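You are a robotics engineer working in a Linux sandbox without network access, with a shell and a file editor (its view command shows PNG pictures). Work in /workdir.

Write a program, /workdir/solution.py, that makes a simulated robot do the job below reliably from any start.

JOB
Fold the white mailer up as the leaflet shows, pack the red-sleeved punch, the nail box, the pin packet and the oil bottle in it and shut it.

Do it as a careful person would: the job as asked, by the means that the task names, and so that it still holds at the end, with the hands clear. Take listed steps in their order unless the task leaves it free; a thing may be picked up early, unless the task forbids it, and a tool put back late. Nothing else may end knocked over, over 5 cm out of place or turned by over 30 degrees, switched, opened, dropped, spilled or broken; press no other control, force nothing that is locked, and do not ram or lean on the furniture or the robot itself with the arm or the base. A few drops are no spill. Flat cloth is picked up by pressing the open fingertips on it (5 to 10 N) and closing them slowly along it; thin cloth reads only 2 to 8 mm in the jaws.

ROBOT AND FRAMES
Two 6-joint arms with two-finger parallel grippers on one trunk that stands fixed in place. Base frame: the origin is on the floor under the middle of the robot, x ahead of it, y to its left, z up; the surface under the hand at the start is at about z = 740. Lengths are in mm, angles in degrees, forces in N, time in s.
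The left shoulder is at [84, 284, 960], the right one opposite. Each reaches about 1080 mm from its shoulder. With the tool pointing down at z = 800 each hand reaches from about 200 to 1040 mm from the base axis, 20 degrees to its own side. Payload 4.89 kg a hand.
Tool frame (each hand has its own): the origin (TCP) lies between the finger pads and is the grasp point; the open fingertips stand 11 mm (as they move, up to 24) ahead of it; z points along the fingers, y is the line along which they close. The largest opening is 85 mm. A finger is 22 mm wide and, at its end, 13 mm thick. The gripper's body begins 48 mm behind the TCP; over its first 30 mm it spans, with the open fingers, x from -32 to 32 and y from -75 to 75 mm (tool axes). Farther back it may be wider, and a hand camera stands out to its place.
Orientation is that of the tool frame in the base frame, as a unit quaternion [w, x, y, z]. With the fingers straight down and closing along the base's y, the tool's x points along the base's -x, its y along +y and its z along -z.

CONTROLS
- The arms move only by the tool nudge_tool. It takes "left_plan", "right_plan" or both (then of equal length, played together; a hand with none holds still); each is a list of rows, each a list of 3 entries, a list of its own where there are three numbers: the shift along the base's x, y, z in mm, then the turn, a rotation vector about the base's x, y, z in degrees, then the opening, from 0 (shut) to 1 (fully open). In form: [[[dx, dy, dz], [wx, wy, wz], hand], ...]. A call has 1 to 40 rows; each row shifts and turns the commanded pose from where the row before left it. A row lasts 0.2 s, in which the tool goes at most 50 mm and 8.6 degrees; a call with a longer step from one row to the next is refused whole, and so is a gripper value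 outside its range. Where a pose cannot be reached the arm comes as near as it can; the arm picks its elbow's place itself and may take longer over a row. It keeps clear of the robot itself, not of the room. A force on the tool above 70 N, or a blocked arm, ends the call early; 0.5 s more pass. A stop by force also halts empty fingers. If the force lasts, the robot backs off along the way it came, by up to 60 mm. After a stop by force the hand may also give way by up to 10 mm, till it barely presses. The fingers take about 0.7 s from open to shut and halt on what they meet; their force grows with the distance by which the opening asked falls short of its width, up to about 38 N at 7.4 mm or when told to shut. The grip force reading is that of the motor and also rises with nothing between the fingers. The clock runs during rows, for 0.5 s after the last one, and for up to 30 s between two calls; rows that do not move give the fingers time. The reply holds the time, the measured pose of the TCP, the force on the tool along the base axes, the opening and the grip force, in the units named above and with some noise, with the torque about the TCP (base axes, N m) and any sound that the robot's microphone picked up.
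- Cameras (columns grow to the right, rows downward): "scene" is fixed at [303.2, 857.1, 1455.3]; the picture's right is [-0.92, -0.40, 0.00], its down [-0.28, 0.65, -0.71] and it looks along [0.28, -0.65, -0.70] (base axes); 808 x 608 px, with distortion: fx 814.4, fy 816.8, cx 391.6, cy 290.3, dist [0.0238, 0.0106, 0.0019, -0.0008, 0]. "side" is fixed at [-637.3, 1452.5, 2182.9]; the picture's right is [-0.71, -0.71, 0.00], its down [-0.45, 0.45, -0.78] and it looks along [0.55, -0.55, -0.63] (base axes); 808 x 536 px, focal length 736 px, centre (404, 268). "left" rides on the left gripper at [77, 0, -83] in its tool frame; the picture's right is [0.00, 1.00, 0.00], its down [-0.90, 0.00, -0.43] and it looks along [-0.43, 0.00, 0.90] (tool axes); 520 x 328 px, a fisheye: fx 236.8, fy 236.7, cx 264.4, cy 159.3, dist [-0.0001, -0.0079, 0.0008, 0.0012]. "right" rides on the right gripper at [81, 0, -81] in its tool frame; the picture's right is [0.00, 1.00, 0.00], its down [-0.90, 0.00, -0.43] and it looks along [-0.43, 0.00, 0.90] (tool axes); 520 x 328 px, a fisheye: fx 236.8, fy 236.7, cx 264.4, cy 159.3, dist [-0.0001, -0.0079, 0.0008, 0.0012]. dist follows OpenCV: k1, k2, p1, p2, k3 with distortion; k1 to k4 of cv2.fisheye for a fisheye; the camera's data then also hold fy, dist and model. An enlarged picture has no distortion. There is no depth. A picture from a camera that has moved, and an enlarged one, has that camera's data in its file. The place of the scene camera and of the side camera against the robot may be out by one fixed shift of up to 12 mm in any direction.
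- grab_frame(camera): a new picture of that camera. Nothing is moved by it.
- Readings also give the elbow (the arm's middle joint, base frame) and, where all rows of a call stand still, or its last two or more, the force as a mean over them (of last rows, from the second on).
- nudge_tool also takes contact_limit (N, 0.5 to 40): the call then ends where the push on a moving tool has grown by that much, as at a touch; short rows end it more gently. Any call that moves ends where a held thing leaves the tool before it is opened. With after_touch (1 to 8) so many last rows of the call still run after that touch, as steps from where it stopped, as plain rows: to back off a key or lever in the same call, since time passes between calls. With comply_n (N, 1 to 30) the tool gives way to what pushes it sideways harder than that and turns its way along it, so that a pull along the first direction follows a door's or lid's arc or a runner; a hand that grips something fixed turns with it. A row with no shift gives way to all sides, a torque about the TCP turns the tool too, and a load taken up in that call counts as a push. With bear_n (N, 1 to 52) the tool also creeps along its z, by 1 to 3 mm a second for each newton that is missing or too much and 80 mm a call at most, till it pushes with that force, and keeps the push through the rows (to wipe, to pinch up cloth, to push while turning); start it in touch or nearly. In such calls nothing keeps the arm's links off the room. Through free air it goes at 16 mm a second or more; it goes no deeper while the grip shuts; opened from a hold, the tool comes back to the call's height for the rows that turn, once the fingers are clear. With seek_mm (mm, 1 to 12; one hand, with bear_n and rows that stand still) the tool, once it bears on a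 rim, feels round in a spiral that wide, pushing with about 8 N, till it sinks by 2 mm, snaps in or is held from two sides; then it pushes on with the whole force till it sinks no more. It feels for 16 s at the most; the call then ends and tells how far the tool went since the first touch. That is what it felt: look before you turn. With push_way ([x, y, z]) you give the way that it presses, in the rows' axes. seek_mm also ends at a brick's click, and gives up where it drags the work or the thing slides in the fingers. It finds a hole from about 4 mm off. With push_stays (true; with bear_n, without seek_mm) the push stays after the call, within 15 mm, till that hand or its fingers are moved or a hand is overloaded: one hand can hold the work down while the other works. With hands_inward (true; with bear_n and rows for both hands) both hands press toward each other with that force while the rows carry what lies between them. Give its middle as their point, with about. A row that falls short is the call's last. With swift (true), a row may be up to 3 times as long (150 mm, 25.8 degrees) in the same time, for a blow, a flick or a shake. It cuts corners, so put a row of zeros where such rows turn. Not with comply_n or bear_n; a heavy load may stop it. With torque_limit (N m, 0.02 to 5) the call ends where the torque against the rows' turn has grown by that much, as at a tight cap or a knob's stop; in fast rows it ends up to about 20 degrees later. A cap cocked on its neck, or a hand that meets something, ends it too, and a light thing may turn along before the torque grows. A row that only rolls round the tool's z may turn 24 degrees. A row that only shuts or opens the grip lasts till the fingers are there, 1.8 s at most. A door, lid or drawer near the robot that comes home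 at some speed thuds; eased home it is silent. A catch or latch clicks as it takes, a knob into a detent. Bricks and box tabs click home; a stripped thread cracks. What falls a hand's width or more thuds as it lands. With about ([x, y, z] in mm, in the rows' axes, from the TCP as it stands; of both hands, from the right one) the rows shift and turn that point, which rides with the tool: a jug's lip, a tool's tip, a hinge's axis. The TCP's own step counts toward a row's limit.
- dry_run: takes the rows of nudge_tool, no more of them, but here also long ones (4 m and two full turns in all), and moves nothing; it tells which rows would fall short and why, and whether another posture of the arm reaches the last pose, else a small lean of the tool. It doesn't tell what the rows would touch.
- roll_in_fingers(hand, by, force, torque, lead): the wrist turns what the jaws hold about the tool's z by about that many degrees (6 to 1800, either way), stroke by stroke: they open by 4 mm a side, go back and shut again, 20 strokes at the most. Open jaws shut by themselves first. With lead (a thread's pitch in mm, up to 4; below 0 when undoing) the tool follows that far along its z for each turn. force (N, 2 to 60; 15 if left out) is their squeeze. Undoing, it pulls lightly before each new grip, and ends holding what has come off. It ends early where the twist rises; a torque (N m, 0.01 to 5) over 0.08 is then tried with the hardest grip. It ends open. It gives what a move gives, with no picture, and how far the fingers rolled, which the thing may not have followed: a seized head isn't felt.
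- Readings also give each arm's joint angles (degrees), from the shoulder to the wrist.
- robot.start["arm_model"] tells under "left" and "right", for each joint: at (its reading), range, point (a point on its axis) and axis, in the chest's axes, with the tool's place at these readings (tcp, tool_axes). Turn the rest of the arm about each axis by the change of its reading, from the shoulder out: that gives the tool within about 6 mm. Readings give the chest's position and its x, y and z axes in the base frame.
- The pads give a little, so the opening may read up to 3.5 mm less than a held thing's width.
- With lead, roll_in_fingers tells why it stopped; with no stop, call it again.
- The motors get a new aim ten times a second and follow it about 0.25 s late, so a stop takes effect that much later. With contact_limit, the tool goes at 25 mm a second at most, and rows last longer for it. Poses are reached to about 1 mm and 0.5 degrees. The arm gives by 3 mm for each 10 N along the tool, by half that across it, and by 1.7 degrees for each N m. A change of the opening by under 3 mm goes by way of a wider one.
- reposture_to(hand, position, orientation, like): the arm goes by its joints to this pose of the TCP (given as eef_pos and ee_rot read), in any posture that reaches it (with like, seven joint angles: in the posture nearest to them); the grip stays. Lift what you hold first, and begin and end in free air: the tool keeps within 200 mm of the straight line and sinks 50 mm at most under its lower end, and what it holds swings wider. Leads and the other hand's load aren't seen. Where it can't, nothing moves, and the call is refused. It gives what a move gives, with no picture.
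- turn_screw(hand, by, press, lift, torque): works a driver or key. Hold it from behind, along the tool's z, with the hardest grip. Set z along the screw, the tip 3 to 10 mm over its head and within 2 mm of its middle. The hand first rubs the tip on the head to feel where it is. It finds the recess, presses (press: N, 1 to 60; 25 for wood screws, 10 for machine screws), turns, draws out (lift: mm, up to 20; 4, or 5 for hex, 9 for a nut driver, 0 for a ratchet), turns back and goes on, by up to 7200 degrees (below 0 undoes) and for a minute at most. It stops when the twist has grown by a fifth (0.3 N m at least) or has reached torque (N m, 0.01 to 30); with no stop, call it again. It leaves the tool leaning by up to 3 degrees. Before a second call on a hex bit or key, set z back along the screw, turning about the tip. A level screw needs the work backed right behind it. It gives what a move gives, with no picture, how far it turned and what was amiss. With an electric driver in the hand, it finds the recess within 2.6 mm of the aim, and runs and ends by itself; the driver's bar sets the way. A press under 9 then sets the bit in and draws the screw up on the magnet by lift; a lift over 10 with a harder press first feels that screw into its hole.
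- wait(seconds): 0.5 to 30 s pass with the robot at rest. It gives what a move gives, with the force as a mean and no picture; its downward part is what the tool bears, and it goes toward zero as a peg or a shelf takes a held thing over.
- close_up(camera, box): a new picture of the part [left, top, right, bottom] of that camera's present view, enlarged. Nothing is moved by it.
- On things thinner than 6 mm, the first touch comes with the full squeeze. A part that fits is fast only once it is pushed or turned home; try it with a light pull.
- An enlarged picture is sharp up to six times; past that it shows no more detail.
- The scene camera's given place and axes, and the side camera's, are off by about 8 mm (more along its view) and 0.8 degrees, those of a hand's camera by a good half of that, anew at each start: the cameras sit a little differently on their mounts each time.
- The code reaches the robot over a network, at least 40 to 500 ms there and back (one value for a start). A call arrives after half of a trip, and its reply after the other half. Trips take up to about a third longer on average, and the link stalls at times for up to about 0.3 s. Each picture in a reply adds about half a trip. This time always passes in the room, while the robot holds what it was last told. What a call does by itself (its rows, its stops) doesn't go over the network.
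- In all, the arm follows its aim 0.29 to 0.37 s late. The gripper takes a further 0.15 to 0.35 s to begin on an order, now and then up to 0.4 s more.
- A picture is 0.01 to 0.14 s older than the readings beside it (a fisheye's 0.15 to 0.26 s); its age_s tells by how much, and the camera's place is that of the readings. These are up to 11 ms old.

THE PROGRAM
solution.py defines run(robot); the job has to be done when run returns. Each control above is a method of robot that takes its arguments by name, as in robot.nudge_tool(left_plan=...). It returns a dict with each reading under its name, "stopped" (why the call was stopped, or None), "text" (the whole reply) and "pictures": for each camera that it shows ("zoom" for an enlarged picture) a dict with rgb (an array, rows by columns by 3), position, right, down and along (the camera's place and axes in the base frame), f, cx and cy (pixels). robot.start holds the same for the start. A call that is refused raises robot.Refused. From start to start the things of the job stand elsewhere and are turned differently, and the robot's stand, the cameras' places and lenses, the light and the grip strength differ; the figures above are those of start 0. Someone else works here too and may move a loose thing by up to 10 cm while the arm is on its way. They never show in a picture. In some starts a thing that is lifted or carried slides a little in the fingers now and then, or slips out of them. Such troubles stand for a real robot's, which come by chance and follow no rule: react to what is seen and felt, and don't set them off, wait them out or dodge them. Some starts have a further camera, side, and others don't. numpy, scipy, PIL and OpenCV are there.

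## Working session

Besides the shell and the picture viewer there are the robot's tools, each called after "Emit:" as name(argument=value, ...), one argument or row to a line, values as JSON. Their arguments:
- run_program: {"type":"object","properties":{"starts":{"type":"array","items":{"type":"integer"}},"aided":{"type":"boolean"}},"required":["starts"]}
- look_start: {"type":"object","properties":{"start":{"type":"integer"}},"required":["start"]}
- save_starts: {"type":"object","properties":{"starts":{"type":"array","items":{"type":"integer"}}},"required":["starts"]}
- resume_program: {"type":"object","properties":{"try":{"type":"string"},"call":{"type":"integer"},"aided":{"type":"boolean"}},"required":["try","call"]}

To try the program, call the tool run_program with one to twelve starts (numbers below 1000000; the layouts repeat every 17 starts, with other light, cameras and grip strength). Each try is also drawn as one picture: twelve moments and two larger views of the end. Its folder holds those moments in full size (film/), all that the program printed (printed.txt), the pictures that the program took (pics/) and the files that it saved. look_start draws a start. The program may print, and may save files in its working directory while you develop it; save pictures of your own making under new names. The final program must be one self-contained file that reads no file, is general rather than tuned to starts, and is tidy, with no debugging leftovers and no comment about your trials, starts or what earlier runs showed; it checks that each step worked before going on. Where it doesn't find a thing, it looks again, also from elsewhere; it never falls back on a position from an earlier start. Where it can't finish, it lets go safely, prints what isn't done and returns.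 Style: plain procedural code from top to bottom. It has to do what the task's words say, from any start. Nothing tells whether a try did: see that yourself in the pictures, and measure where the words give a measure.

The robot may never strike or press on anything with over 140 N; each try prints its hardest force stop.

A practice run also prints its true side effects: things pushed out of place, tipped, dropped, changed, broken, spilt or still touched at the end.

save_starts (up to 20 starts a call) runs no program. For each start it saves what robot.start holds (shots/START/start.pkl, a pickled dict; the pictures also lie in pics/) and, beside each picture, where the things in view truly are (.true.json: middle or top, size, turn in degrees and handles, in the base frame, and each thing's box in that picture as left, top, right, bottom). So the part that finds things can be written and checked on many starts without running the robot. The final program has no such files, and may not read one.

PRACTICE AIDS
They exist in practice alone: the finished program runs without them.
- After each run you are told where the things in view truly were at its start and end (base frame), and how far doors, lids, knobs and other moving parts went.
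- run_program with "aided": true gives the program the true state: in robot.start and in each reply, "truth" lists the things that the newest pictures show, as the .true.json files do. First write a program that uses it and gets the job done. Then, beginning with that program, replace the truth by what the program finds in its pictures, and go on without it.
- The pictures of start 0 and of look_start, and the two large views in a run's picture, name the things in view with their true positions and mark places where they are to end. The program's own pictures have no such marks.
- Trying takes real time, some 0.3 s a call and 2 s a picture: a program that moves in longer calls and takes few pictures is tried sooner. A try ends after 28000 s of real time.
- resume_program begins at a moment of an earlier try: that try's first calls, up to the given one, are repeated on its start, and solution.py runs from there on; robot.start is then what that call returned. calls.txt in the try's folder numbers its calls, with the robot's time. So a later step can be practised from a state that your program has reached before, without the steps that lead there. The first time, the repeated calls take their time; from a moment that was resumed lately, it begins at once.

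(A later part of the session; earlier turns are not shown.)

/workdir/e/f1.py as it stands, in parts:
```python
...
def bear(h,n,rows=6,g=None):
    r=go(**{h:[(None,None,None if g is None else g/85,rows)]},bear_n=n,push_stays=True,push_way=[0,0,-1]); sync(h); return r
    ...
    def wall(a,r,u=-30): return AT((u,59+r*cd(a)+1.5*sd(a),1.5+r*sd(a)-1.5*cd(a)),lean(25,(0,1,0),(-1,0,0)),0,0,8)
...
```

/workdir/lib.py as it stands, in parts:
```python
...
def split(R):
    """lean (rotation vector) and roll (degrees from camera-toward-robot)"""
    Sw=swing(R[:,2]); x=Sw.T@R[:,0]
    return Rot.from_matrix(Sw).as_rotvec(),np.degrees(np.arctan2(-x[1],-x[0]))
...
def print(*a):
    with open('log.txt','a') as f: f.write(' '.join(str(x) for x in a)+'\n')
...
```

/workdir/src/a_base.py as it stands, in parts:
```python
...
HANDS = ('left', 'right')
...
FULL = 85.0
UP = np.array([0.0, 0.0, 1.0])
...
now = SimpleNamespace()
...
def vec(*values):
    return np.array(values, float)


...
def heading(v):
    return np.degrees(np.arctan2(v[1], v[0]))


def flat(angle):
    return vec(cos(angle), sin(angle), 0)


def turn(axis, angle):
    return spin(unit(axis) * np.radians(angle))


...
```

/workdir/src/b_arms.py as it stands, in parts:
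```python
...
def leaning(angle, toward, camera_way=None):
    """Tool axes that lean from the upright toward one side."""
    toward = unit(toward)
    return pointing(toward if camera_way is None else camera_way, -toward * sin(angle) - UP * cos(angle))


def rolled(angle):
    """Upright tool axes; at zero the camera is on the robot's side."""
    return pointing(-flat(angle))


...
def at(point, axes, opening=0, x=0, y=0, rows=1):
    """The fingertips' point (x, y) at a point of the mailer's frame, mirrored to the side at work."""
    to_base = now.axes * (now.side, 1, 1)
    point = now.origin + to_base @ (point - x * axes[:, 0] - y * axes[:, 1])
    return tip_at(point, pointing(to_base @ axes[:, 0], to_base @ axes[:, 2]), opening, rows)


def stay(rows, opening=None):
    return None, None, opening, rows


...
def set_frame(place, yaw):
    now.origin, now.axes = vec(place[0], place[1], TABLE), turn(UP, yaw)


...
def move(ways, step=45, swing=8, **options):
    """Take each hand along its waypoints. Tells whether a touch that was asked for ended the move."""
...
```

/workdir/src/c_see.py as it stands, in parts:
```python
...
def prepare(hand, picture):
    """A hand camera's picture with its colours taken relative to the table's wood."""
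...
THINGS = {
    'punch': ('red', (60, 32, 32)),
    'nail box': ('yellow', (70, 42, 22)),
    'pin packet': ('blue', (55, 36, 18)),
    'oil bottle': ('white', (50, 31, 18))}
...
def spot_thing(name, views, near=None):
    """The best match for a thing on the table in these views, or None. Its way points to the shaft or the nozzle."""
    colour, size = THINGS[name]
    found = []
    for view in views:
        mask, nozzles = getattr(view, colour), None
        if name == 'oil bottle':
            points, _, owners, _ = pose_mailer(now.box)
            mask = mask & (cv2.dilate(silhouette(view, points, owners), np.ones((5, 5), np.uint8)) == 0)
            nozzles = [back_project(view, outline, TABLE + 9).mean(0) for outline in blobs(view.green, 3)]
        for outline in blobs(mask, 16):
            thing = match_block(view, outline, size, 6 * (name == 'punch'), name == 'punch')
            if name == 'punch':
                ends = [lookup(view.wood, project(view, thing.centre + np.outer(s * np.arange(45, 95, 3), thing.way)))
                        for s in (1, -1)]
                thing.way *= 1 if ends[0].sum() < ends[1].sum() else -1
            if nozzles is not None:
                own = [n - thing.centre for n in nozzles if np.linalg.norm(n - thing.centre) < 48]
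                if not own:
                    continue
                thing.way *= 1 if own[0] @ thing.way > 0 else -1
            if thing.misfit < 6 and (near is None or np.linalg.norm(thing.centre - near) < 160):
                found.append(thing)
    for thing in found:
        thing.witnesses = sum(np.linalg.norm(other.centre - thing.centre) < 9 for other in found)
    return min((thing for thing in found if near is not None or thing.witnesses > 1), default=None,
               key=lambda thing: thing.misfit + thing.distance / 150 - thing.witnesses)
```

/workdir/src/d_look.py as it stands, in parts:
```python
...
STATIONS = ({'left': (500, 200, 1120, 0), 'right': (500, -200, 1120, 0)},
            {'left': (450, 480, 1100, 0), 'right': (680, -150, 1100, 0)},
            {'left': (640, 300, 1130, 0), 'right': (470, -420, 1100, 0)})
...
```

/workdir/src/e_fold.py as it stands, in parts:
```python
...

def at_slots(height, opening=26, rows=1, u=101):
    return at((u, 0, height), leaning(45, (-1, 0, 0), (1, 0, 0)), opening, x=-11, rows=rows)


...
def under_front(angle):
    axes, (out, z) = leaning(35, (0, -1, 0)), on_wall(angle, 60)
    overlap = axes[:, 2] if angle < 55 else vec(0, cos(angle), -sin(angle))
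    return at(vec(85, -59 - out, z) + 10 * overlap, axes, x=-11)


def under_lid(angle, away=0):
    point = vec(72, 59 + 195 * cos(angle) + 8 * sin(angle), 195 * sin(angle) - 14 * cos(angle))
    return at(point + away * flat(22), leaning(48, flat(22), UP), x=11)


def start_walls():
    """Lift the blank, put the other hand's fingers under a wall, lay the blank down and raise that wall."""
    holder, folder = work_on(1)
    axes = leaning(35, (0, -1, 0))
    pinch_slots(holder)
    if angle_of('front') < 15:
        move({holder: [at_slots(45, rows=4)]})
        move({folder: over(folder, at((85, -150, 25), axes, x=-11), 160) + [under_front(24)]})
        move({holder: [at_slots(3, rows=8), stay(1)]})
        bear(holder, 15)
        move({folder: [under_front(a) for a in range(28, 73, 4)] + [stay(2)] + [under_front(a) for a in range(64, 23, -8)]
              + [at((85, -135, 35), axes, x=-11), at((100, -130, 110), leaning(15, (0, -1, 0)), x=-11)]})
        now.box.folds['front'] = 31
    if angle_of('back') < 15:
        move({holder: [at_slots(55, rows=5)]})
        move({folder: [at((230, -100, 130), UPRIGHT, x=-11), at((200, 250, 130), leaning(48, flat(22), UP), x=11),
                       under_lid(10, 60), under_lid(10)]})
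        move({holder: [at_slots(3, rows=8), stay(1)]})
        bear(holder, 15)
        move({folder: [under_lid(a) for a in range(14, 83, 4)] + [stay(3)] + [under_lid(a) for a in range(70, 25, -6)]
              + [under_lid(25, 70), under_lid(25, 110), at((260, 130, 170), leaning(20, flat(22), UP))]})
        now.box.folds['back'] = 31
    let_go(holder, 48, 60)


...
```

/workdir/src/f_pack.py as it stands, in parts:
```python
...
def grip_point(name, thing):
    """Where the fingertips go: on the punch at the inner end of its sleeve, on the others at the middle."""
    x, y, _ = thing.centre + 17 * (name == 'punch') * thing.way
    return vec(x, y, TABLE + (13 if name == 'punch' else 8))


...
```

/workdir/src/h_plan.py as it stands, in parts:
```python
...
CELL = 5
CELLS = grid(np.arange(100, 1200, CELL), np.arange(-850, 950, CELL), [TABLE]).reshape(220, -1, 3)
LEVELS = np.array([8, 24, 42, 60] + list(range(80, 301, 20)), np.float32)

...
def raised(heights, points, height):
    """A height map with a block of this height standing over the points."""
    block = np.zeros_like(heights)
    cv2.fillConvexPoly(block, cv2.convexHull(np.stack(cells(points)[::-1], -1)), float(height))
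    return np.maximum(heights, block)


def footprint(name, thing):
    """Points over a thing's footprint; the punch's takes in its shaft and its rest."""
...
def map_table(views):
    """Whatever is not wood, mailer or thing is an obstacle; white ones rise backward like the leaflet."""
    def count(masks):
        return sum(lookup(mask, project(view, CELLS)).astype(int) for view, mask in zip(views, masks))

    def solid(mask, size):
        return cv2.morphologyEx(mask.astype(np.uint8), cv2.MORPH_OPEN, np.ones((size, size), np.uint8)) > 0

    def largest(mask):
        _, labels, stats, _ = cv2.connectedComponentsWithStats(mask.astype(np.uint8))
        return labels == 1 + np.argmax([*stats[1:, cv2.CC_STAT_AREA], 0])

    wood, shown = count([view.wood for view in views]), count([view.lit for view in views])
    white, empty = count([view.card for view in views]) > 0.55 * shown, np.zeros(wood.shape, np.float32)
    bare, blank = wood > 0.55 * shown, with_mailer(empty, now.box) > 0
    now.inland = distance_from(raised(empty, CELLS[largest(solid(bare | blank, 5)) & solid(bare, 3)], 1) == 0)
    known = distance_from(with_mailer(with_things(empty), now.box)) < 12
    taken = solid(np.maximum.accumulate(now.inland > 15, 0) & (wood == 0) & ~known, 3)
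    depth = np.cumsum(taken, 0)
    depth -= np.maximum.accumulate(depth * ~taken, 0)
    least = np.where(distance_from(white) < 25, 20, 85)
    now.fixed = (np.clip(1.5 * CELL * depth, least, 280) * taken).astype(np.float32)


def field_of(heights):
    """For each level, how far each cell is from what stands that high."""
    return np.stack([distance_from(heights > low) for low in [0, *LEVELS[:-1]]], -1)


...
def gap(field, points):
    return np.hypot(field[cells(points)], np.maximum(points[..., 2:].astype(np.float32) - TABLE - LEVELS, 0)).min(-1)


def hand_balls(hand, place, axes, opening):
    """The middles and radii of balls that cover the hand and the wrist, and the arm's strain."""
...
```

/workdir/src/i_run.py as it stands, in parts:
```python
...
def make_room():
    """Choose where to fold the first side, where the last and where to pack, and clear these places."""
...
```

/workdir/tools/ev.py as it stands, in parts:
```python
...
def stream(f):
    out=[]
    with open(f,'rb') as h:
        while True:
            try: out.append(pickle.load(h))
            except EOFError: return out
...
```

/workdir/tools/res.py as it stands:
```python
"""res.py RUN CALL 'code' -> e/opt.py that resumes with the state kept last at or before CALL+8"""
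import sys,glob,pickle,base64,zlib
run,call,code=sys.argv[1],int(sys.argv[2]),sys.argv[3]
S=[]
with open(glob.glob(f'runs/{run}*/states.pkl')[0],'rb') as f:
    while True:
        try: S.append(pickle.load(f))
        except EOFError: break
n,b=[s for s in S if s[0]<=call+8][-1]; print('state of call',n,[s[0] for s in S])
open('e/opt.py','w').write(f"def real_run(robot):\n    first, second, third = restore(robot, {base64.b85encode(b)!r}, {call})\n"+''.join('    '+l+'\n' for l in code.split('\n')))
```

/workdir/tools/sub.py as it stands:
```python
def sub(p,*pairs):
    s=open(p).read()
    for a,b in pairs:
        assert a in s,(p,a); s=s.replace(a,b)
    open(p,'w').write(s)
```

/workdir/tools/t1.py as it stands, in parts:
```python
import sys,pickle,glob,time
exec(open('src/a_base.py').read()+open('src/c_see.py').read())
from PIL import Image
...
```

View /workdir/v/s.png

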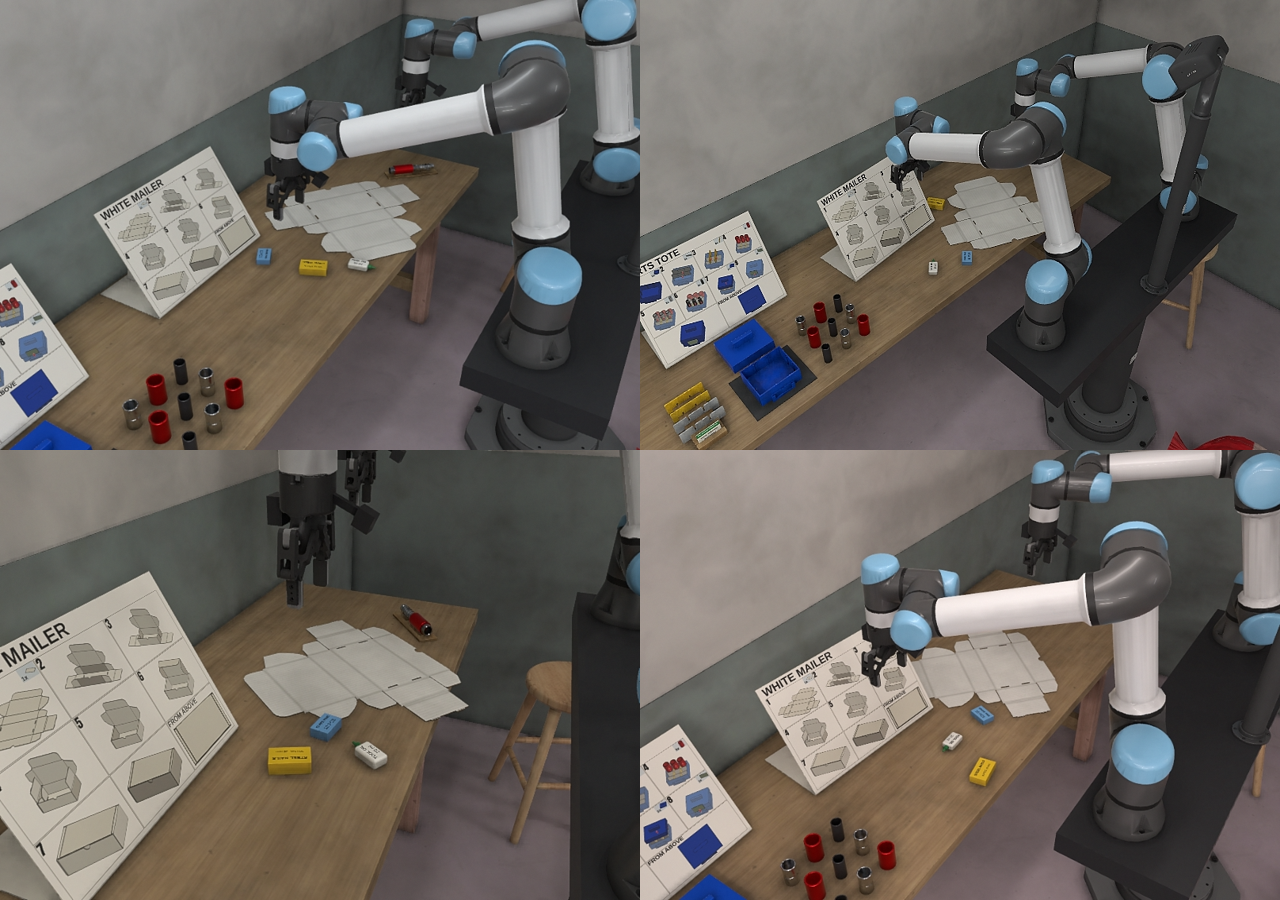

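```bash
cd /workdir && python3 - <<'E'
import sys; sys.path.insert(0,'tools')
from sub import sub
sub('src/h_plan.py',
("LEVELS = np.array([8, 24, 42, 60] + list(range(80, 301, 20)), np.float32)","LEVELS = np.array([8, 24, 42, 60, *range(80, 301, 20), 900], np.float32)"),
('''obstacle; white ones rise backward like the leaflet."""''','''obstacle; white ones rise backward like the leaflet.

    Behind the table stands a wall.
    """'''),
("""    now.fixed = (np.clip(1.5 * CELL * depth, least, 280) * taken).astype(np.float32)
""","""    now.fixed = (np.clip(1.5 * CELL * depth, least, 280) * taken).astype(np.float32)
    now.fixed[np.flatnonzero(now.inland.any(1))[-1] + 1:] = LEVELS[-1]
"""))
sub('src/c_see.py',
("""            if thing.misfit < 6 and (near is None or np.linalg.norm(thing.centre - near) < 160):
""","""            x, y, _ = thing.centre
            if thing.misfit < 6 and (x > 320 and abs(y) < 610 if near is None else np.linalg.norm(thing.centre - near) < 160):
"""))
sub('src/e_fold.py',
("""def at_slots(height, opening=26, rows=1, u=101):
    return at((u, 0, height), leaning(45, (-1, 0, 0), (1, 0, 0)), opening, x=-11, rows=rows)
""","""def at_slots(height, opening=26, rows=1, u=101, front_up=0):
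    axes = turn((1, 0, 0), -front_up) @ leaning(45, (-1, 0, 0), (1, 0, 0))
    return at((u, 0, height), axes, opening, x=-11, rows=rows)
"""),
("return at(point + away * flat(22), leaning(48, flat(22), UP), x=11)","return at(point + (away, 0, 0), leaning(48, flat(22), UP), x=11)"),
("""        move({holder: [at_slots(3, rows=8), stay(1)]})
        bear(holder, 15)
        move({folder: [under_front(a)""","""        move({holder: [at_slots(28, rows=3, front_up=3), at_slots(11, rows=4, front_up=5.5), at_slots(3, rows=4, front_up=1),
                       stay(1)]})
        bear(holder, 15)
        move({folder: [under_front(a)"""),
("""        move({holder: [at_slots(3, rows=8), stay(1)]})
        bear(holder, 15)
        move({folder: [under_lid(a)""","""        move({holder: [at_slots(14, rows=6, front_up=-3), at_slots(3, rows=3), stay(1)]})
        bear(holder, 15)
        move({folder: [under_lid(a)"""),
("at((200, 250, 130), leaning(48, flat(22), UP), x=11)","at((200, 235, 130), leaning(48, flat(22), UP), x=11)"))
E
cat > tools/plan.py <<'E'
"""offline make_room on saved surveys: tools/plan.py [run substrings]"""
import sys
exec(open('tools/ev.py').read().split("if __name__")[0])
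def load(f):
    S=stream(f); V=[]; out=None
    for r in S:
        if r['kind']=='calibrate': V=[]
        if r['kind']=='view': V.append(r)
        if r['kind']=='map' and len(V)>=10: out=(V[-10:],r)
    L=[x for x in S if x['kind']=='look']
    if not out or not L: return False
    V,r=out; vars(now).update(wood={},mount=L[0]['mount'],calibrated=True,held={},rehearsal=None,side=1,clicks=0)
    views=[prepare(v['hand'],v['pic']) for v in V]
    now.box=SimpleNamespace(**r['box']); set_frame(now.box.origin,heading(now.box.axes[:,0]))
    now.things={n:spot_thing(n,views) for n in THINGS}; map_table(views)
    now.aim={h:(vec(*STATIONS[1][h][:3]),rolled(0),FULL) for h in HANDS}
    now.reply={h+k:v for h in HANDS for k,v in (('_eef_pos',[0,0,1100]),('_ee_rot',[0,0,1,0]),('_width',85),('_contact_force',[0,0,0]))}
    return True
if __name__=='__main__':
  for f in sorted(glob.glob('runs/05[15]*/data.pkl')+glob.glob('runs/06[7-9]*/data.pkl')+glob.glob('runs/07*/data.pkl')):
    if len(sys.argv)>1 and not any(a in f for a in sys.argv[1:]): continue
    if not load(f): continue
    out=[]
    def shift_thing(name,c,w): now.things[name].centre=vec(*c[:2],now.things[name].centre[2]); now.things[name].way=w; out.append(f'{name[:3]}>{c[0]:.0f},{c[1]:.0f}')
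    cw=clear_the_way; TR=[]
    def clear_the_way(t): TR.extend(t); cw(t)
    t=time.time(); P=make_room(); clear_the_way=cw
    field=field_of(raised(now.fixed, footprint('punch', now.things['punch']), 38)); s=''
    for tr in TR:
        s+=' |'
        for h,(p,a,o) in tr.hands.items():
            m,r,st=hand_balls(h,p,a,o); c=gap(field,m)-r; i=np.unravel_index(c.argmin(),c.shape); s+=f' {h[0]}{c.min():.0f}'+(f'(b{i[1]} {m[i][0]:.0f},{m[i][1]:.0f},{m[i][2]-740:.0f})' if c.min()<12 else '')+(f' strain{st.max():.0f}' if st.max()>1 else '')
        s+=f' m{gap(field,tr.mailer).min():.0f}'
    print(f.split('/')[1],'back',CELLS[now.inland>0][:,0].max(),*[f'{p[0]:.0f},{p[1]:.0f}' for p in P],*out,s,f'{time.time()-t:.0f}s')
E
python3 tools/plan.py
```

```text
051_start12 back 990.0 540,-40 540,0 590,0 oil>655,210 nai>460,345  | l105 r67 m25 | l187 r27 m130 | l104 r82 m188 5s
055_start7 back 990.0 570,-20 560,30 590,30 nai>475,330 pin>685,240 oil>640,330  | l60 r28 m62 | l182 r27 m73 | l106 r82 m151 5s
067_start0 back 985.0 570,50 580,170 590,30 oil>520,465 pin>460,330 nai>655,345  | l31 r28 m41 | l119 r20 m41 | l44 r59 m84 4s
068_start3 back 985.0 570,-20 590,30 590,30 oil>655,270 pin>460,225  | l76 r32 m27 | l167 r19 m73 | l86 r77 m139 6s
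068_start5 back 1040.0 570,-20 550,60 590,30 nai>520,390  | l140 r32 m60 | l246 r22 m60 | l152 r113 m245 6s
069_start11 back 935.0 520,-20 510,30 590,30 oil>430,345 nai>595,300 pin>685,345  | l83 r32 m27 | l215 r25 m91 | l64 r27 m172 6s
069_start16 back 935.0 510,-10 500,10 590,10 pin>580,300 nai>415,360  | l96 r28 m26 | l217 r25 m75 | l70 r27 m189 6s
069_start2 back 985.0 570,40 570,160 590,30 nai>640,360 oil>460,315 pin>490,420  | l37 r32 m28 | l146 r21 m28 | l63 r56 m100 7s
069_start4 back 985.0 570,-20 570,20 590,20 nai>565,390 pin>655,345  | l88 r32 m32 | l204 r26 m120 | l116 r77 m172 7s
069_start6 back 1035.0 550,60 540,100 590,30 oil>580,450  | l150 r25 m71 | l289 r30 m71 | l146 r57 m181 6s
069_start9 back 1035.0 570,-20 570,-20 590,-20 nai>565,390 pin>670,255  | l131 r31 m91 | l256 r35 m91 | l145 r70 m168 6s
```

```bash
cd /workdir; sed -n 158,163p runs/069_start4/calls.txt; python3 tools/res.py 069_start4 160 'def beyond(u, z, opening=0, lean=0, rows=1):
    return at((u, 0, z), leaning(lean, (1, 0, 0), (0, -1, 0)), opening, y=opening / 2 + 13, rows=rows)
def on_inner_wall(angle):
    radius = np.interp(angle, (20, 80), (33, 24))
    return beyond(105 - radius * sin(angle) + 3 * cos(angle), 64 + radius * cos(angle) + 2 * sin(angle), 38)
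look_at_mailer()
holder, folder = work_on(1)
hold_left_wall(holder)
move({folder: over(folder, beyond(235, 45, 0, 25), 200)})
DEV.probe = [vec(140, 0, 75, 110)]
for w in [beyond(200, 52, 0, 25, 2), beyond(185, 66, 0, 18, 2), beyond(172, 73, 0, 12, 2), beyond(160, 80, 0, 6, 2), beyond(145, 86, 19, 3, 3), beyond(130, 92, 38, rows=3), beyond(110, 96, 38, rows=3)] + [on_inner_wall(a) for a in range(15, 91, 15)]:
    move({folder: [w]})
' && ./mk2 src/dev.py e/opt.py
```

```text
158 486.4 s nudge_tool
159 488.5 s nudge_tool
160 491.6 s nudge_tool
161 491.7 s grab_frame
162 491.8 s grab_frame
163 495.4 s nudge_tool
state of call 162 [36, 46, 64, 78, 90, 102, 117, 128, 143, 162, 177, 193]
1683 solution.py
```

Emit:
resume_program(
  try="069_start4",
  call=160,
  aided=true,
)

```text
start 4: the program ran to its end; ended at 528 s after 35 calls; force stops 0; side effects: set box right inner is still touched; set box left side is still touched; set box left inner is still touched; picture: runs/070_start4/film.png
truly, at the start (base frame, mm): white mailer middle [575.0, -139.0, 741.0], turned -86.0 degrees; red-sleeved punch middle [576.0, -459.0, 762.0], turned -48.0 degrees; white mailer inside top [579.0, -139.0, 743.0], turned -86.0 degrees; nail box middle [560.0, 330.0, 751.0], turned -100.0 degrees; pin packet middle [723.0, 122.0, 749.0], turned 125.0 degrees; oil bottle middle [718.0, 273.0, 749.0], turned 101.0 degrees; white mailer right front ear middle [497.0, -277.0, 741.0], turned to -0.0 degrees (shut 90.0, open 0.0); white mailer front wall middle [486.0, -146.0, 741.0], turned to 0.0 degrees (shut 90.0, open 0.0); white mailer right outer wall middle [586.0, -278.0, 741.0], turned to -0.0 degrees (shut 90.0, open 0.0); white mailer right wall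 top middle [589.0, -312.0, 741.0], turned to 0.0 degrees (shut 90.0, open 0.0); white mailer right inner wall middle [591.0, -345.0, 741.0], turned to 0.0 degrees (shut 90.0, open 0.0); white mailer right back ear middle [673.0, -263.0, 741.0], turned to 0.0 degrees (shut 90.0, open 0.0); white mailer left inner wall middle [559.0, 66.0, 741.0], turned to 0.0 degrees (shut 90.0, open 0.0); white mailer back wall middle [665.0, -132.0, 741.0], turned to -0.0 degrees (shut 90.0, open 0.0); white mailer left front ear middle [477.0, -16.0, 741.0], turned to -0.0 degrees (shut 90.0, open 0.0); white mailer left wall top middle [562.0, 33.0, 741.0], turned to 0.0 degrees (shut 90.0, open 0.0)
truly, at the end (base frame, mm): white mailer middle [583.0, 21.0, 741.0], turned -92.0 degrees; red-sleeved punch middle [576.0, -459.0, 762.0], turned -48.0 degrees; white mailer inside top [587.0, 21.0, 743.0], turned -92.0 degrees; nail box middle [563.0, 390.0, 751.0], turned -180.0 degrees; pin packet middle [654.0, 346.0, 749.0], turned 120.0 degrees; oil bottle middle [718.0, 273.0, 749.0], turned 101.0 degrees; white mailer left inner wall middle [587.0, 123.0, 773.0], turned to 94.9 degrees (shut 90.0, open 0.0); white mailer left outer wall middle [587.0, 130.0, 772.0], turned to 90.0 degrees (shut 90.0, open 0.0); white mailer left wall top middle [587.0, 126.0, 803.0], turned to 85.6 degrees (shut 90.0, open 0.0); white mailer right wall top middle [579.0, -85.0, 804.0], turned to 68.0 degrees (shut 90.0, open 0.0); white mailer left front ear middle [552.0, 128.0, 773.0], turned to 89.6 degrees (shut 90.0, open 0.0); white mailer left back ear middle [622.0, 125.0, 772.0], turned to 89.6 degrees (shut 90.0, open 0.0); white mailer right inner wall middle [580.0, -52.0,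 808.0], turned to 18.6 degrees (shut 90.0, open 0.0); white mailer right outer wall middle [579.0, -88.0, 772.0], turned to 88.8 degrees (shut 90.0, open 0.0); white mailer right front ear middle [544.0, -83.0, 773.0], turned to 89.4 degrees (shut 90.0, open 0.0); white mailer right back ear middle [614.0, -85.0, 772.0], turned to 89.4 degrees (shut 90.0, open 0.0)
truly, parts that move: white mailer right front ear turns from 90 (shut) to 0 (open) degrees: -0 at the start, -0 to -0 on the way, 0 at the end; white mailer front wall turns from 90 (shut) to 0 (open) degrees: 0 at the start, 0 to 0 on the way, 0 at the end; white mailer right outer wall turns from 90 (shut) to 0 (open) degrees: -0 at the start, -0 to -0 on the way, 0 at the end; white mailer right wall top turns from 90 (shut) to 0 (open) degrees: 0 at the start, 0 to 0 on the way, -0 at the end; white mailer right inner wall turns from 90 (shut) to 0 (open) degrees: 0 at the start, 0 to 0 on the way, 0 at the end; white mailer right back ear turns from 90 (shut) to 0 (open) degrees: 0 at the start, 0 to 0 on the way, 0 at the end; white mailer left inner wall turns from 90 (shut) to 0 (open) degrees: 0 at the start, 0 to 0 on the way, 0 at the end; white mailer back wall turns from 90 (shut) to 0 (open) degrees: -0 at the start, -0 to -0 on the way, 0 at the end
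```

```bash
cd /workdir; ./lg 070 170; ./tr 070 160 200 200; ls runs/070*/pics | tail -5
```

```text
070_start4 16:35
163 499s look at 583,21 -92.2 err 1.6,-0.2,-0.8 -0.2  [0.96 0.7]
164 hold_left_wall:904<real_run:1678 |L -107,-14,86 w34.1 F0,0,-0 M-2,0,1 y-92 t0 fr85 ba86 lfe90 lbe90 lo90 lt85 li94
165 feel_along:256<hold_left_wall:905<real_run:1678 |L -107,-8,51 w34.1 F0,0,0 M-2,0,1 y-92 t0 fr85 ba86 lfe90 lbe90 lo90 lt85 li94
166 hold_left_wall:906<real_run:1678 |L -105,0,21 w9.5 F0,0,0 M-1,-1,2 y-92 t0 fr85 ba86 lfe90 lbe90 lo90 lt85 li95
167 bear:262<hold_left_wall:908<real_run:1678 |L -105,1,21 w9.5 F-2,-6,23 M0,-1,1 y-92 t0 fr85 ba86 lfe90 lbe90 lo90 lt85 li95
168 real_run:1679 |l -105,1,21 w9.5 F-2,-5,19 |R 249,0,40 w0.2 F-1,0,-0 M0,0,1 y-92 t0 fr85 ba86 lfe90 lbe90 lo90 lt85 li95 ri-2
169 real_run:1682 |l -105,1,21 w9.5 F-1,-4,18 |R 214,-1,49 w0.2 F8,-2,7 M0,0,1 y-92 t0 fr85 lfe90 lbe90 lo90 lt85 li95 ro44 ri-3
170 real_run:1682 |l -105,1,21 w9.5 F-1,-4,18 |R 200,-1,65 w0.2 F6,0,6 M0,0,1 y-92 t0 lfe90 lbe90 lo90 lt85 li95 ro70 rt-14 ri-18
171 real_run:1682 |l -105,1,21 w9.5 F-1,-5,21 |R 186,-2,72 w0.2 F3,2,5 M0,0,1 y-92 t0 lfe90 lbe90 lo90 lt85 li95 ro84 rt-15 ri-28
172 real_run:1682 |l -105,1,21 w9.5 F-1,-5,19 |R 176,-1,81 w0.2 F5,1,7 M0,0,1 y-92 t0 lfe90 lbe90 lo90 lt85 li95 ro90 rt-11 ri-31
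173 real_run:1682 |l -105,1,21 w9.5 F-2,-4,19 |R 168,-1,89 w19.3 F3,0,10 M0,0,1 y-92 t0 lfe90 lbe90 lo90 lt85 li95 ro90 ri-18
174 real_run:1682 |l -106,0,20 w9.5 F-2,-4,20 |R 163,-1,92 w38.7 F1,0,0 M0,0,1 y-92 t0 lfe90 lbe90 lo90 lt85 li95 ro90 rt5 ri-4
175 real_run:1682 |l -106,0,20 w9.5 F-3,-5,21 |R 143,-1,96 w38.7 F0,0,0 M0,0,2 y-92 t0 lfe90 lbe90 lo90 lt85 li95 rfe90 ro90 rt4 ri-5
176 real_run:1682 |l -106,0,19 w9.5 F-3,-6,20 |R 132,-2,96 w38.1 F1,1,-1 M0,0,2 y-92 t1 lfe90 lbe90 lo90 lt86 li95 rfe90 ro90 rt9 ri4
177 real_run:1682 |l -106,0,20 w9.5 F-2,-3,20 |R 124,-1,93 w38.4 F2,-1,1 M0,0,2 y-92 t0 lfe90 lbe90 lo90 lt86 li95 rfe90 ro90 rt12 ri14
178 real_run:1682 |l -106,0,19 w9.5 F-1,-3,18 |R 120,1,86 w39.1 F2,-1,4 M0,0,1 y-92 t0 lfe90 lbe90 lo90 lt86 li95 rfe90 ro90 rt19 ri20
179 real_run:1682 |l -106,0,19 w9.5 F-2,-3,20 |R 115,1,80 w38.6 F2,0,4 M0,0,1 y-92 t0 lfe90 lbe90 lo90 lt86 li95 rfe90 ro90 rt35 ri20
180 real_run:1682 |l -106,0,19 w9.5 F-2,-3,21 |R 113,0,74 w38.7 F0,0,5 M0,0,1 y-92 t0 lfe90 lbe90 lo90 lt86 li95 rfe90 ro90 rt51 ri20
181 real_run:1682 |l -106,0,19 w9.5 F-2,-3,16 |R 113,1,67 w38.7 F-1,1,4 M0,0,1 y-92 t0 lfe90 lbe90 lo90 lt86 li95 rfe89 rbe89 ro89 rt68 ri19
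230_zoom.png
232_zoom.json
232_zoom.png
234_zoom.json
234_zoom.png
```

```bash
cd /workdir && ls && cat mk2 && wc -l src/*.py && cat src/a_base.py src/b_arms.py
```

```text
__pycache__
e
lg
lib.py
mk
mk2
pics
runs
shots
sm
solution.py
src
start0
tools
tr
v
#!/bin/bash
cd /workdir; cat src/[a-i]_*.py "$@" > solution.py; python3 -m py_compile solution.py; wc -l solution.py
   69 src/a_base.py
  249 src/b_arms.py
  318 src/c_see.py
   85 src/d_look.py
  144 src/dev.py
  265 src/e_fold.py
  117 src/f_pack.py
   96 src/g_shut.py
  229 src/h_plan.py
   96 src/i_run.py
 1668 total
"""Fold the white mailer, pack the four things in it and shut it.

Lengths are in mm and angles in degrees. The mailer's own frame has its origin on the table under
the middle of its floor, u along the front wall to the right, v toward the lid and z up.
"""
import re
from types import SimpleNamespace

import cv2
import numpy as np
from scipy.spatial.transform import Rotation

HANDS = ('left', 'right')
TABLE = 740.0
CARD = 3.0
FULL = 85.0
UP = np.array([0.0, 0.0, 1.0])
FEET = {'left': np.array([60.0, 420.0, 960.0]), 'right': np.array([60.0, -420.0, 960.0])}

now = SimpleNamespace()


class Trouble(Exception):
    """A step that could not be done."""


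# ---------------------------------------------------------------- geometry

def vec(*values):
    return np.array(values, float)


def unit(v):
    v = np.asarray(v, float)
    return v / np.linalg.norm(v, axis=-1, keepdims=True)


def sin(angle):
    return np.sin(np.radians(angle))


def cos(angle):
    return np.cos(np.radians(angle))


def wrap(angle):
    return (angle + 180) % 360 - 180


def heading(v):
    return np.degrees(np.arctan2(v[1], v[0]))


def flat(angle):
    return vec(cos(angle), sin(angle), 0)


def turn(axis, angle):
    return spin(unit(axis) * np.radians(angle))


def spin(rotvec):
    return Rotation.from_rotvec(rotvec).as_matrix()


def grid(*axes):
    return np.stack(np.meshgrid(*axes, indexing='ij'), -1).reshape(-1, len(axes)).astype(float)


# ---------------------------------------------------------------- tool poses
# A waypoint is (place, axes, opening, least number of rows); None keeps what was before.

def pointing(camera_way, z=(0, 0, -1)):
    """Tool axes with the fingers along z and the camera on the given side."""
    z = unit(z)
    x = unit(camera_way - z * (z @ camera_way))
    return np.stack([x, np.cross(z, x), z], 1)


def leaning(angle, toward, camera_way=None):
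    """Tool axes that lean from the upright toward one side."""
    toward = unit(toward)
    return pointing(toward if camera_way is None else camera_way, -toward * sin(angle) - UP * cos(angle))


def rolled(angle):
    """Upright tool axes; at zero the camera is on the robot's side."""
    return pointing(-flat(angle))


UPRIGHT = pointing((0, -1, 0))


def finger_reach(opening):
    """How far the fingertips stand ahead of the TCP."""
    return np.sqrt(57.2 ** 2 - (opening / 2 - 5.7) ** 2) - 32.8


def tip_at(point, axes, opening, rows=1):
    return point - axes[:, 2] * finger_reach(opening), axes, opening, rows


def at(point, axes, opening=0, x=0, y=0, rows=1):
    """The fingertips' point (x, y) at a point of the mailer's frame, mirrored to the side at work."""
    to_base = now.axes * (now.side, 1, 1)
    point = now.origin + to_base @ (point - x * axes[:, 0] - y * axes[:, 1])
    return tip_at(point, pointing(to_base @ axes[:, 0], to_base @ axes[:, 2]), opening, rows)


def stay(rows, opening=None):
    return None, None, opening, rows


def shifted(hand, by, rows=1):
    return now.aim[hand][0] + by, None, None, rows


def within_reach(hand, place, axes):
    """The place, drawn toward the arm's foot as far as the arm needs."""
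    places = place + np.outer(np.arange(0, 200, 10), unit((FEET[hand] - place) * (1, 1, 0)))
    strains = posture(hand, places, axes)[0]
    return places[np.argmax(strains < strains.min() + 1)] if np.linalg.norm(place - FEET[hand]) > 600 else place


def over(hand, waypoint, height):
    """The way to a waypoint that keeps this height over the table until it is above it."""
    start, end = (within_reach(hand, vec(*place[:2], max(place[2], TABLE + height)), axes)
                  for place, axes, *_ in (now.aim[hand], waypoint))
    return [(start, None, None, 1), (end, waypoint[1], waypoint[2], 1), waypoint]


def set_frame(place, yaw):
    now.origin, now.axes = vec(place[0], place[1], TABLE), turn(UP, yaw)


def work_on(side):
    """Choose the right (1) or left (-1) side. Returns the hand that holds and the hand that folds."""
    now.side = side
    return HANDS[::side]


# ---------------------------------------------------------------- arms

def posture(hand, place, axes):
    """How far past its easy range the arm is at these poses, its last joint's angle, and its wrist's parts."""
    side = 1 if hand == 'left' else -1
    z = axes[..., 2]
    wrist = place - 242 * z
    out = wrist - FEET[hand]
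    bearing = np.arctan2(out[..., 1], out[..., 0])
    bearing += side * np.arcsin(134 / np.maximum(np.hypot(out[..., 0], out[..., 1]), 134))
    normal = np.stack([-np.sin(bearing), np.cos(bearing), 0 * bearing], -1)
    link = unit(np.cross(z, normal) + 1e-9)
    span = np.linalg.norm(out - 100 * link + 134 * side * normal, axis=-1)
    roll = np.degrees(np.arctan2((np.cross(link, axes[..., 0]) * z).sum(-1), -(link * axes[..., 0]).sum(-1)))
    strain = np.maximum.reduce([span - 795, 225 - span, 3 * (abs(roll) - 160), 0 * span])
    return strain, roll, np.stack([wrist, wrist - 100 * link, wrist - 100 * link + 134 * side * normal], -2)


def measured(hand):
    w, x, y, z = now.reply[hand + '_ee_rot']
    return vec(*now.reply[hand + '_eef_pos']), Rotation.from_quat([x, y, z, w]).as_matrix()


def force(hand):
    return vec(*now.reply[hand + '_contact_force'])


def width(hand):
    return now.reply[hand + '_width']


def resync(hand, share=1.0):
    """Bring the kept aim in line with the measured pose, less what the arm gives under its load."""
    (place, axes), push, (aim_place, aim_axes, opening) = measured(hand), force(hand), now.aim[hand]
    if np.linalg.norm(push) > 2.5:
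        place = place - 0.15 * push - 0.15 * (push @ axes[:, 2]) * axes[:, 2]
    off = Rotation.from_matrix(axes @ aim_axes.T).as_rotvec()
    now.aim[hand] = aim_place + share * (place - aim_place), spin(share * off) @ aim_axes, opening


def lean_and_roll(axes):
    across = np.cross(-UP, axes[:, 2])
    lean = unit(across + 1e-12) * np.arctan2(np.linalg.norm(across), -axes[2, 2])
    return lean, heading(-spin(-lean) @ axes[:, 0])


def interpolate(hand, way, step, swing):
    """One pose for each row along the waypoints. The tool rolls the way that its last joint allows."""
    (place, axes, opening), poses = now.aim[hand], []
    for waypoint in way:
        goal, goal_axes, goal_opening = (old if new is None else new for old, new in zip((place, axes, opening), waypoint))
        (lean, roll), (goal_lean, goal_roll) = lean_and_roll(axes), lean_and_roll(goal_axes)
        joint = posture(hand, goal, goal_axes)[1] - posture(hand, place, axes)[1]
        roll_by = joint + wrap(goal_roll - roll - joint)
        count = int(max(waypoint[3], np.ceil(np.linalg.norm(goal - place) / step), np.ceil(abs(roll_by) / swing)))
        while True:
            parts = np.linspace(0, 1, count + 1)
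            turns = [spin(lean + (goal_lean - lean) * t) @ rolled(roll + roll_by * t) for t in parts]
            if Rotation.from_matrix([b @ a.T for a, b in zip(turns, turns[1:])]).magnitude().max() <= np.radians(swing):
                break
            count += 1
        poses += [(place + (goal - place) * t, r, opening + (goal_opening - opening) * t) for t, r in zip(parts[1:], turns[1:])]
        place, axes, opening = goal, goal_axes, goal_opening
    return poses


def rows_for(hand, poses):
    return [[(b[0] - a[0]).tolist(), Rotation.from_matrix(b[1] @ a[1].T).as_rotvec(degrees=True).tolist(),
             float(np.clip(b[2] / FULL, 0, 1))] for a, b in zip([now.aim[hand]] + poses, poses)]


def move(ways, step=45, swing=8, **options):
    """Take each hand along its waypoints. Tells whether a touch that was asked for ended the move."""
    plans = {hand: interpolate(hand, way, step, swing) for hand, way in ways.items()}
    if now.rehearsal is not None:
        for hand, plan in plans.items():
            now.rehearsal[hand] += plan
            now.aim[hand] = plan[-1]
        return False
    while any(plans.values()):
        count = min(40, max(map(len, plans.values())))
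        for hand, plan in plans.items():
            plan += [(plan or [now.aim[hand]])[-1]] * (count - len(plan))
        try:
            now.reply = now.robot.nudge_tool(**{hand + '_plan': rows_for(hand, plan[:count])
                                                for hand, plan in plans.items()}, **options)
        except now.robot.Refused as refusal:
            raise Trouble(f'a move was refused: {refusal}')
        text, stopped = now.reply['text'], now.reply['stopped'] or ''
        row = re.search(r'row (\d+)', stopped)
        count = int(np.clip(int(row.group(1)), 1, count)) if row else count
        now.clicks += text.count('click')
        for hand, plan in plans.items():
            now.aim[hand] = plan[count - 1]
            if stopped or 'bear_n' in options or 'out of reach' in text:
                resync(hand)
            elif np.linalg.norm(force(hand)) < 2.5:
                resync(hand, 0.3)
            plan[:count] = interpolate(hand, [plan[count - 1] + (1,)], step, swing) if stopped else []
        for hand, least in list(now.held.items()):
            if width(hand) < least:
                del now.held[hand]
                raise Trouble(f'the {hand} hand lost its hold')
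        if 'out of reach' in text:
            raise Trouble('a pose was out of reach')
        if 'as was asked' in stopped:
            return True
        if stopped and 'held thing' not in stopped:
            raise Trouble(stopped)
    return False


def feel_along(hand, way, limit=12):
    """Go slowly along a way that should be free."""
    if move({hand: way}, contact_limit=limit):
        raise Trouble(f'the {hand} hand met something in its way')


def bear(hand, newtons, way=(stay(6),)):
    """Press down with this force, and go on pressing until the hand is moved again."""
    move({hand: way}, bear_n=newtons, push_stays=True, push_way=[0, 0, -1])


def press_at(hand, waypoint, newtons):
    """Come down gently on what lies at the waypoint and press on it."""
    if move({hand: [waypoint]}, contact_limit=5) and now.aim[hand][0][2] > waypoint[0][2] + 10:
        raise Trouble(f'the {hand} hand met something too high up')
    bear(hand, newtons)


def check_width(hand, least, most, what):
    if now.rehearsal is None and not least <= width(hand) <= most:
        raise Trouble(f'the {hand} hand missed {what}')


def check_hold(hand, least, most, what):
    """Make sure that the jaws have shut on a thing this wide, and watch the hold from now on."""
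    check_width(hand, least, most, what)
    if now.rehearsal is None:
        now.held[hand] = least


def let_go(hand, opening, lift=110):
    now.held.pop(hand, None)
    move({hand: [shifted(hand, 3 * UP), stay(3, opening), shifted(hand, lift * UP, 3)]})


def park(hand):
    move({hand: over(hand, (vec(430, 500 if hand == 'left' else -500, 1060), rolled(0), FULL, 1), 320)})


def withdraw():
    """Put down what is held, open a little and draw both hands back the way that their fingers point."""
    for hand in HANDS:
        if now.aim[hand][0][2] > TABLE + 280 and hand not in now.held:
            continue
        try:
            if now.held.pop(hand, None) and force(hand)[2] < 3:
                move({hand: [shifted(hand, (TABLE + 5 - now.aim[hand][0][2]) * UP)]}, contact_limit=5)
            back = -50 * now.aim[hand][1][:, 2]
            move({hand: [shifted(hand, 2 * UP), stay(3, min(FULL, width(hand) + 10)), shifted(hand, back, 5),
                         shifted(hand, back + 60 * UP, 3)]})
        except Trouble as trouble:
            print(f'withdraw: {trouble}')


def attempt(step, *arguments):
    """Do a step and tell whether it ran to its end. If not, the hands are drawn clear."""
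    try:
        step(*arguments)
        return True
    except Trouble as trouble:
        print(f'{step.__name__}: {trouble}')
        withdraw()
        return False
```

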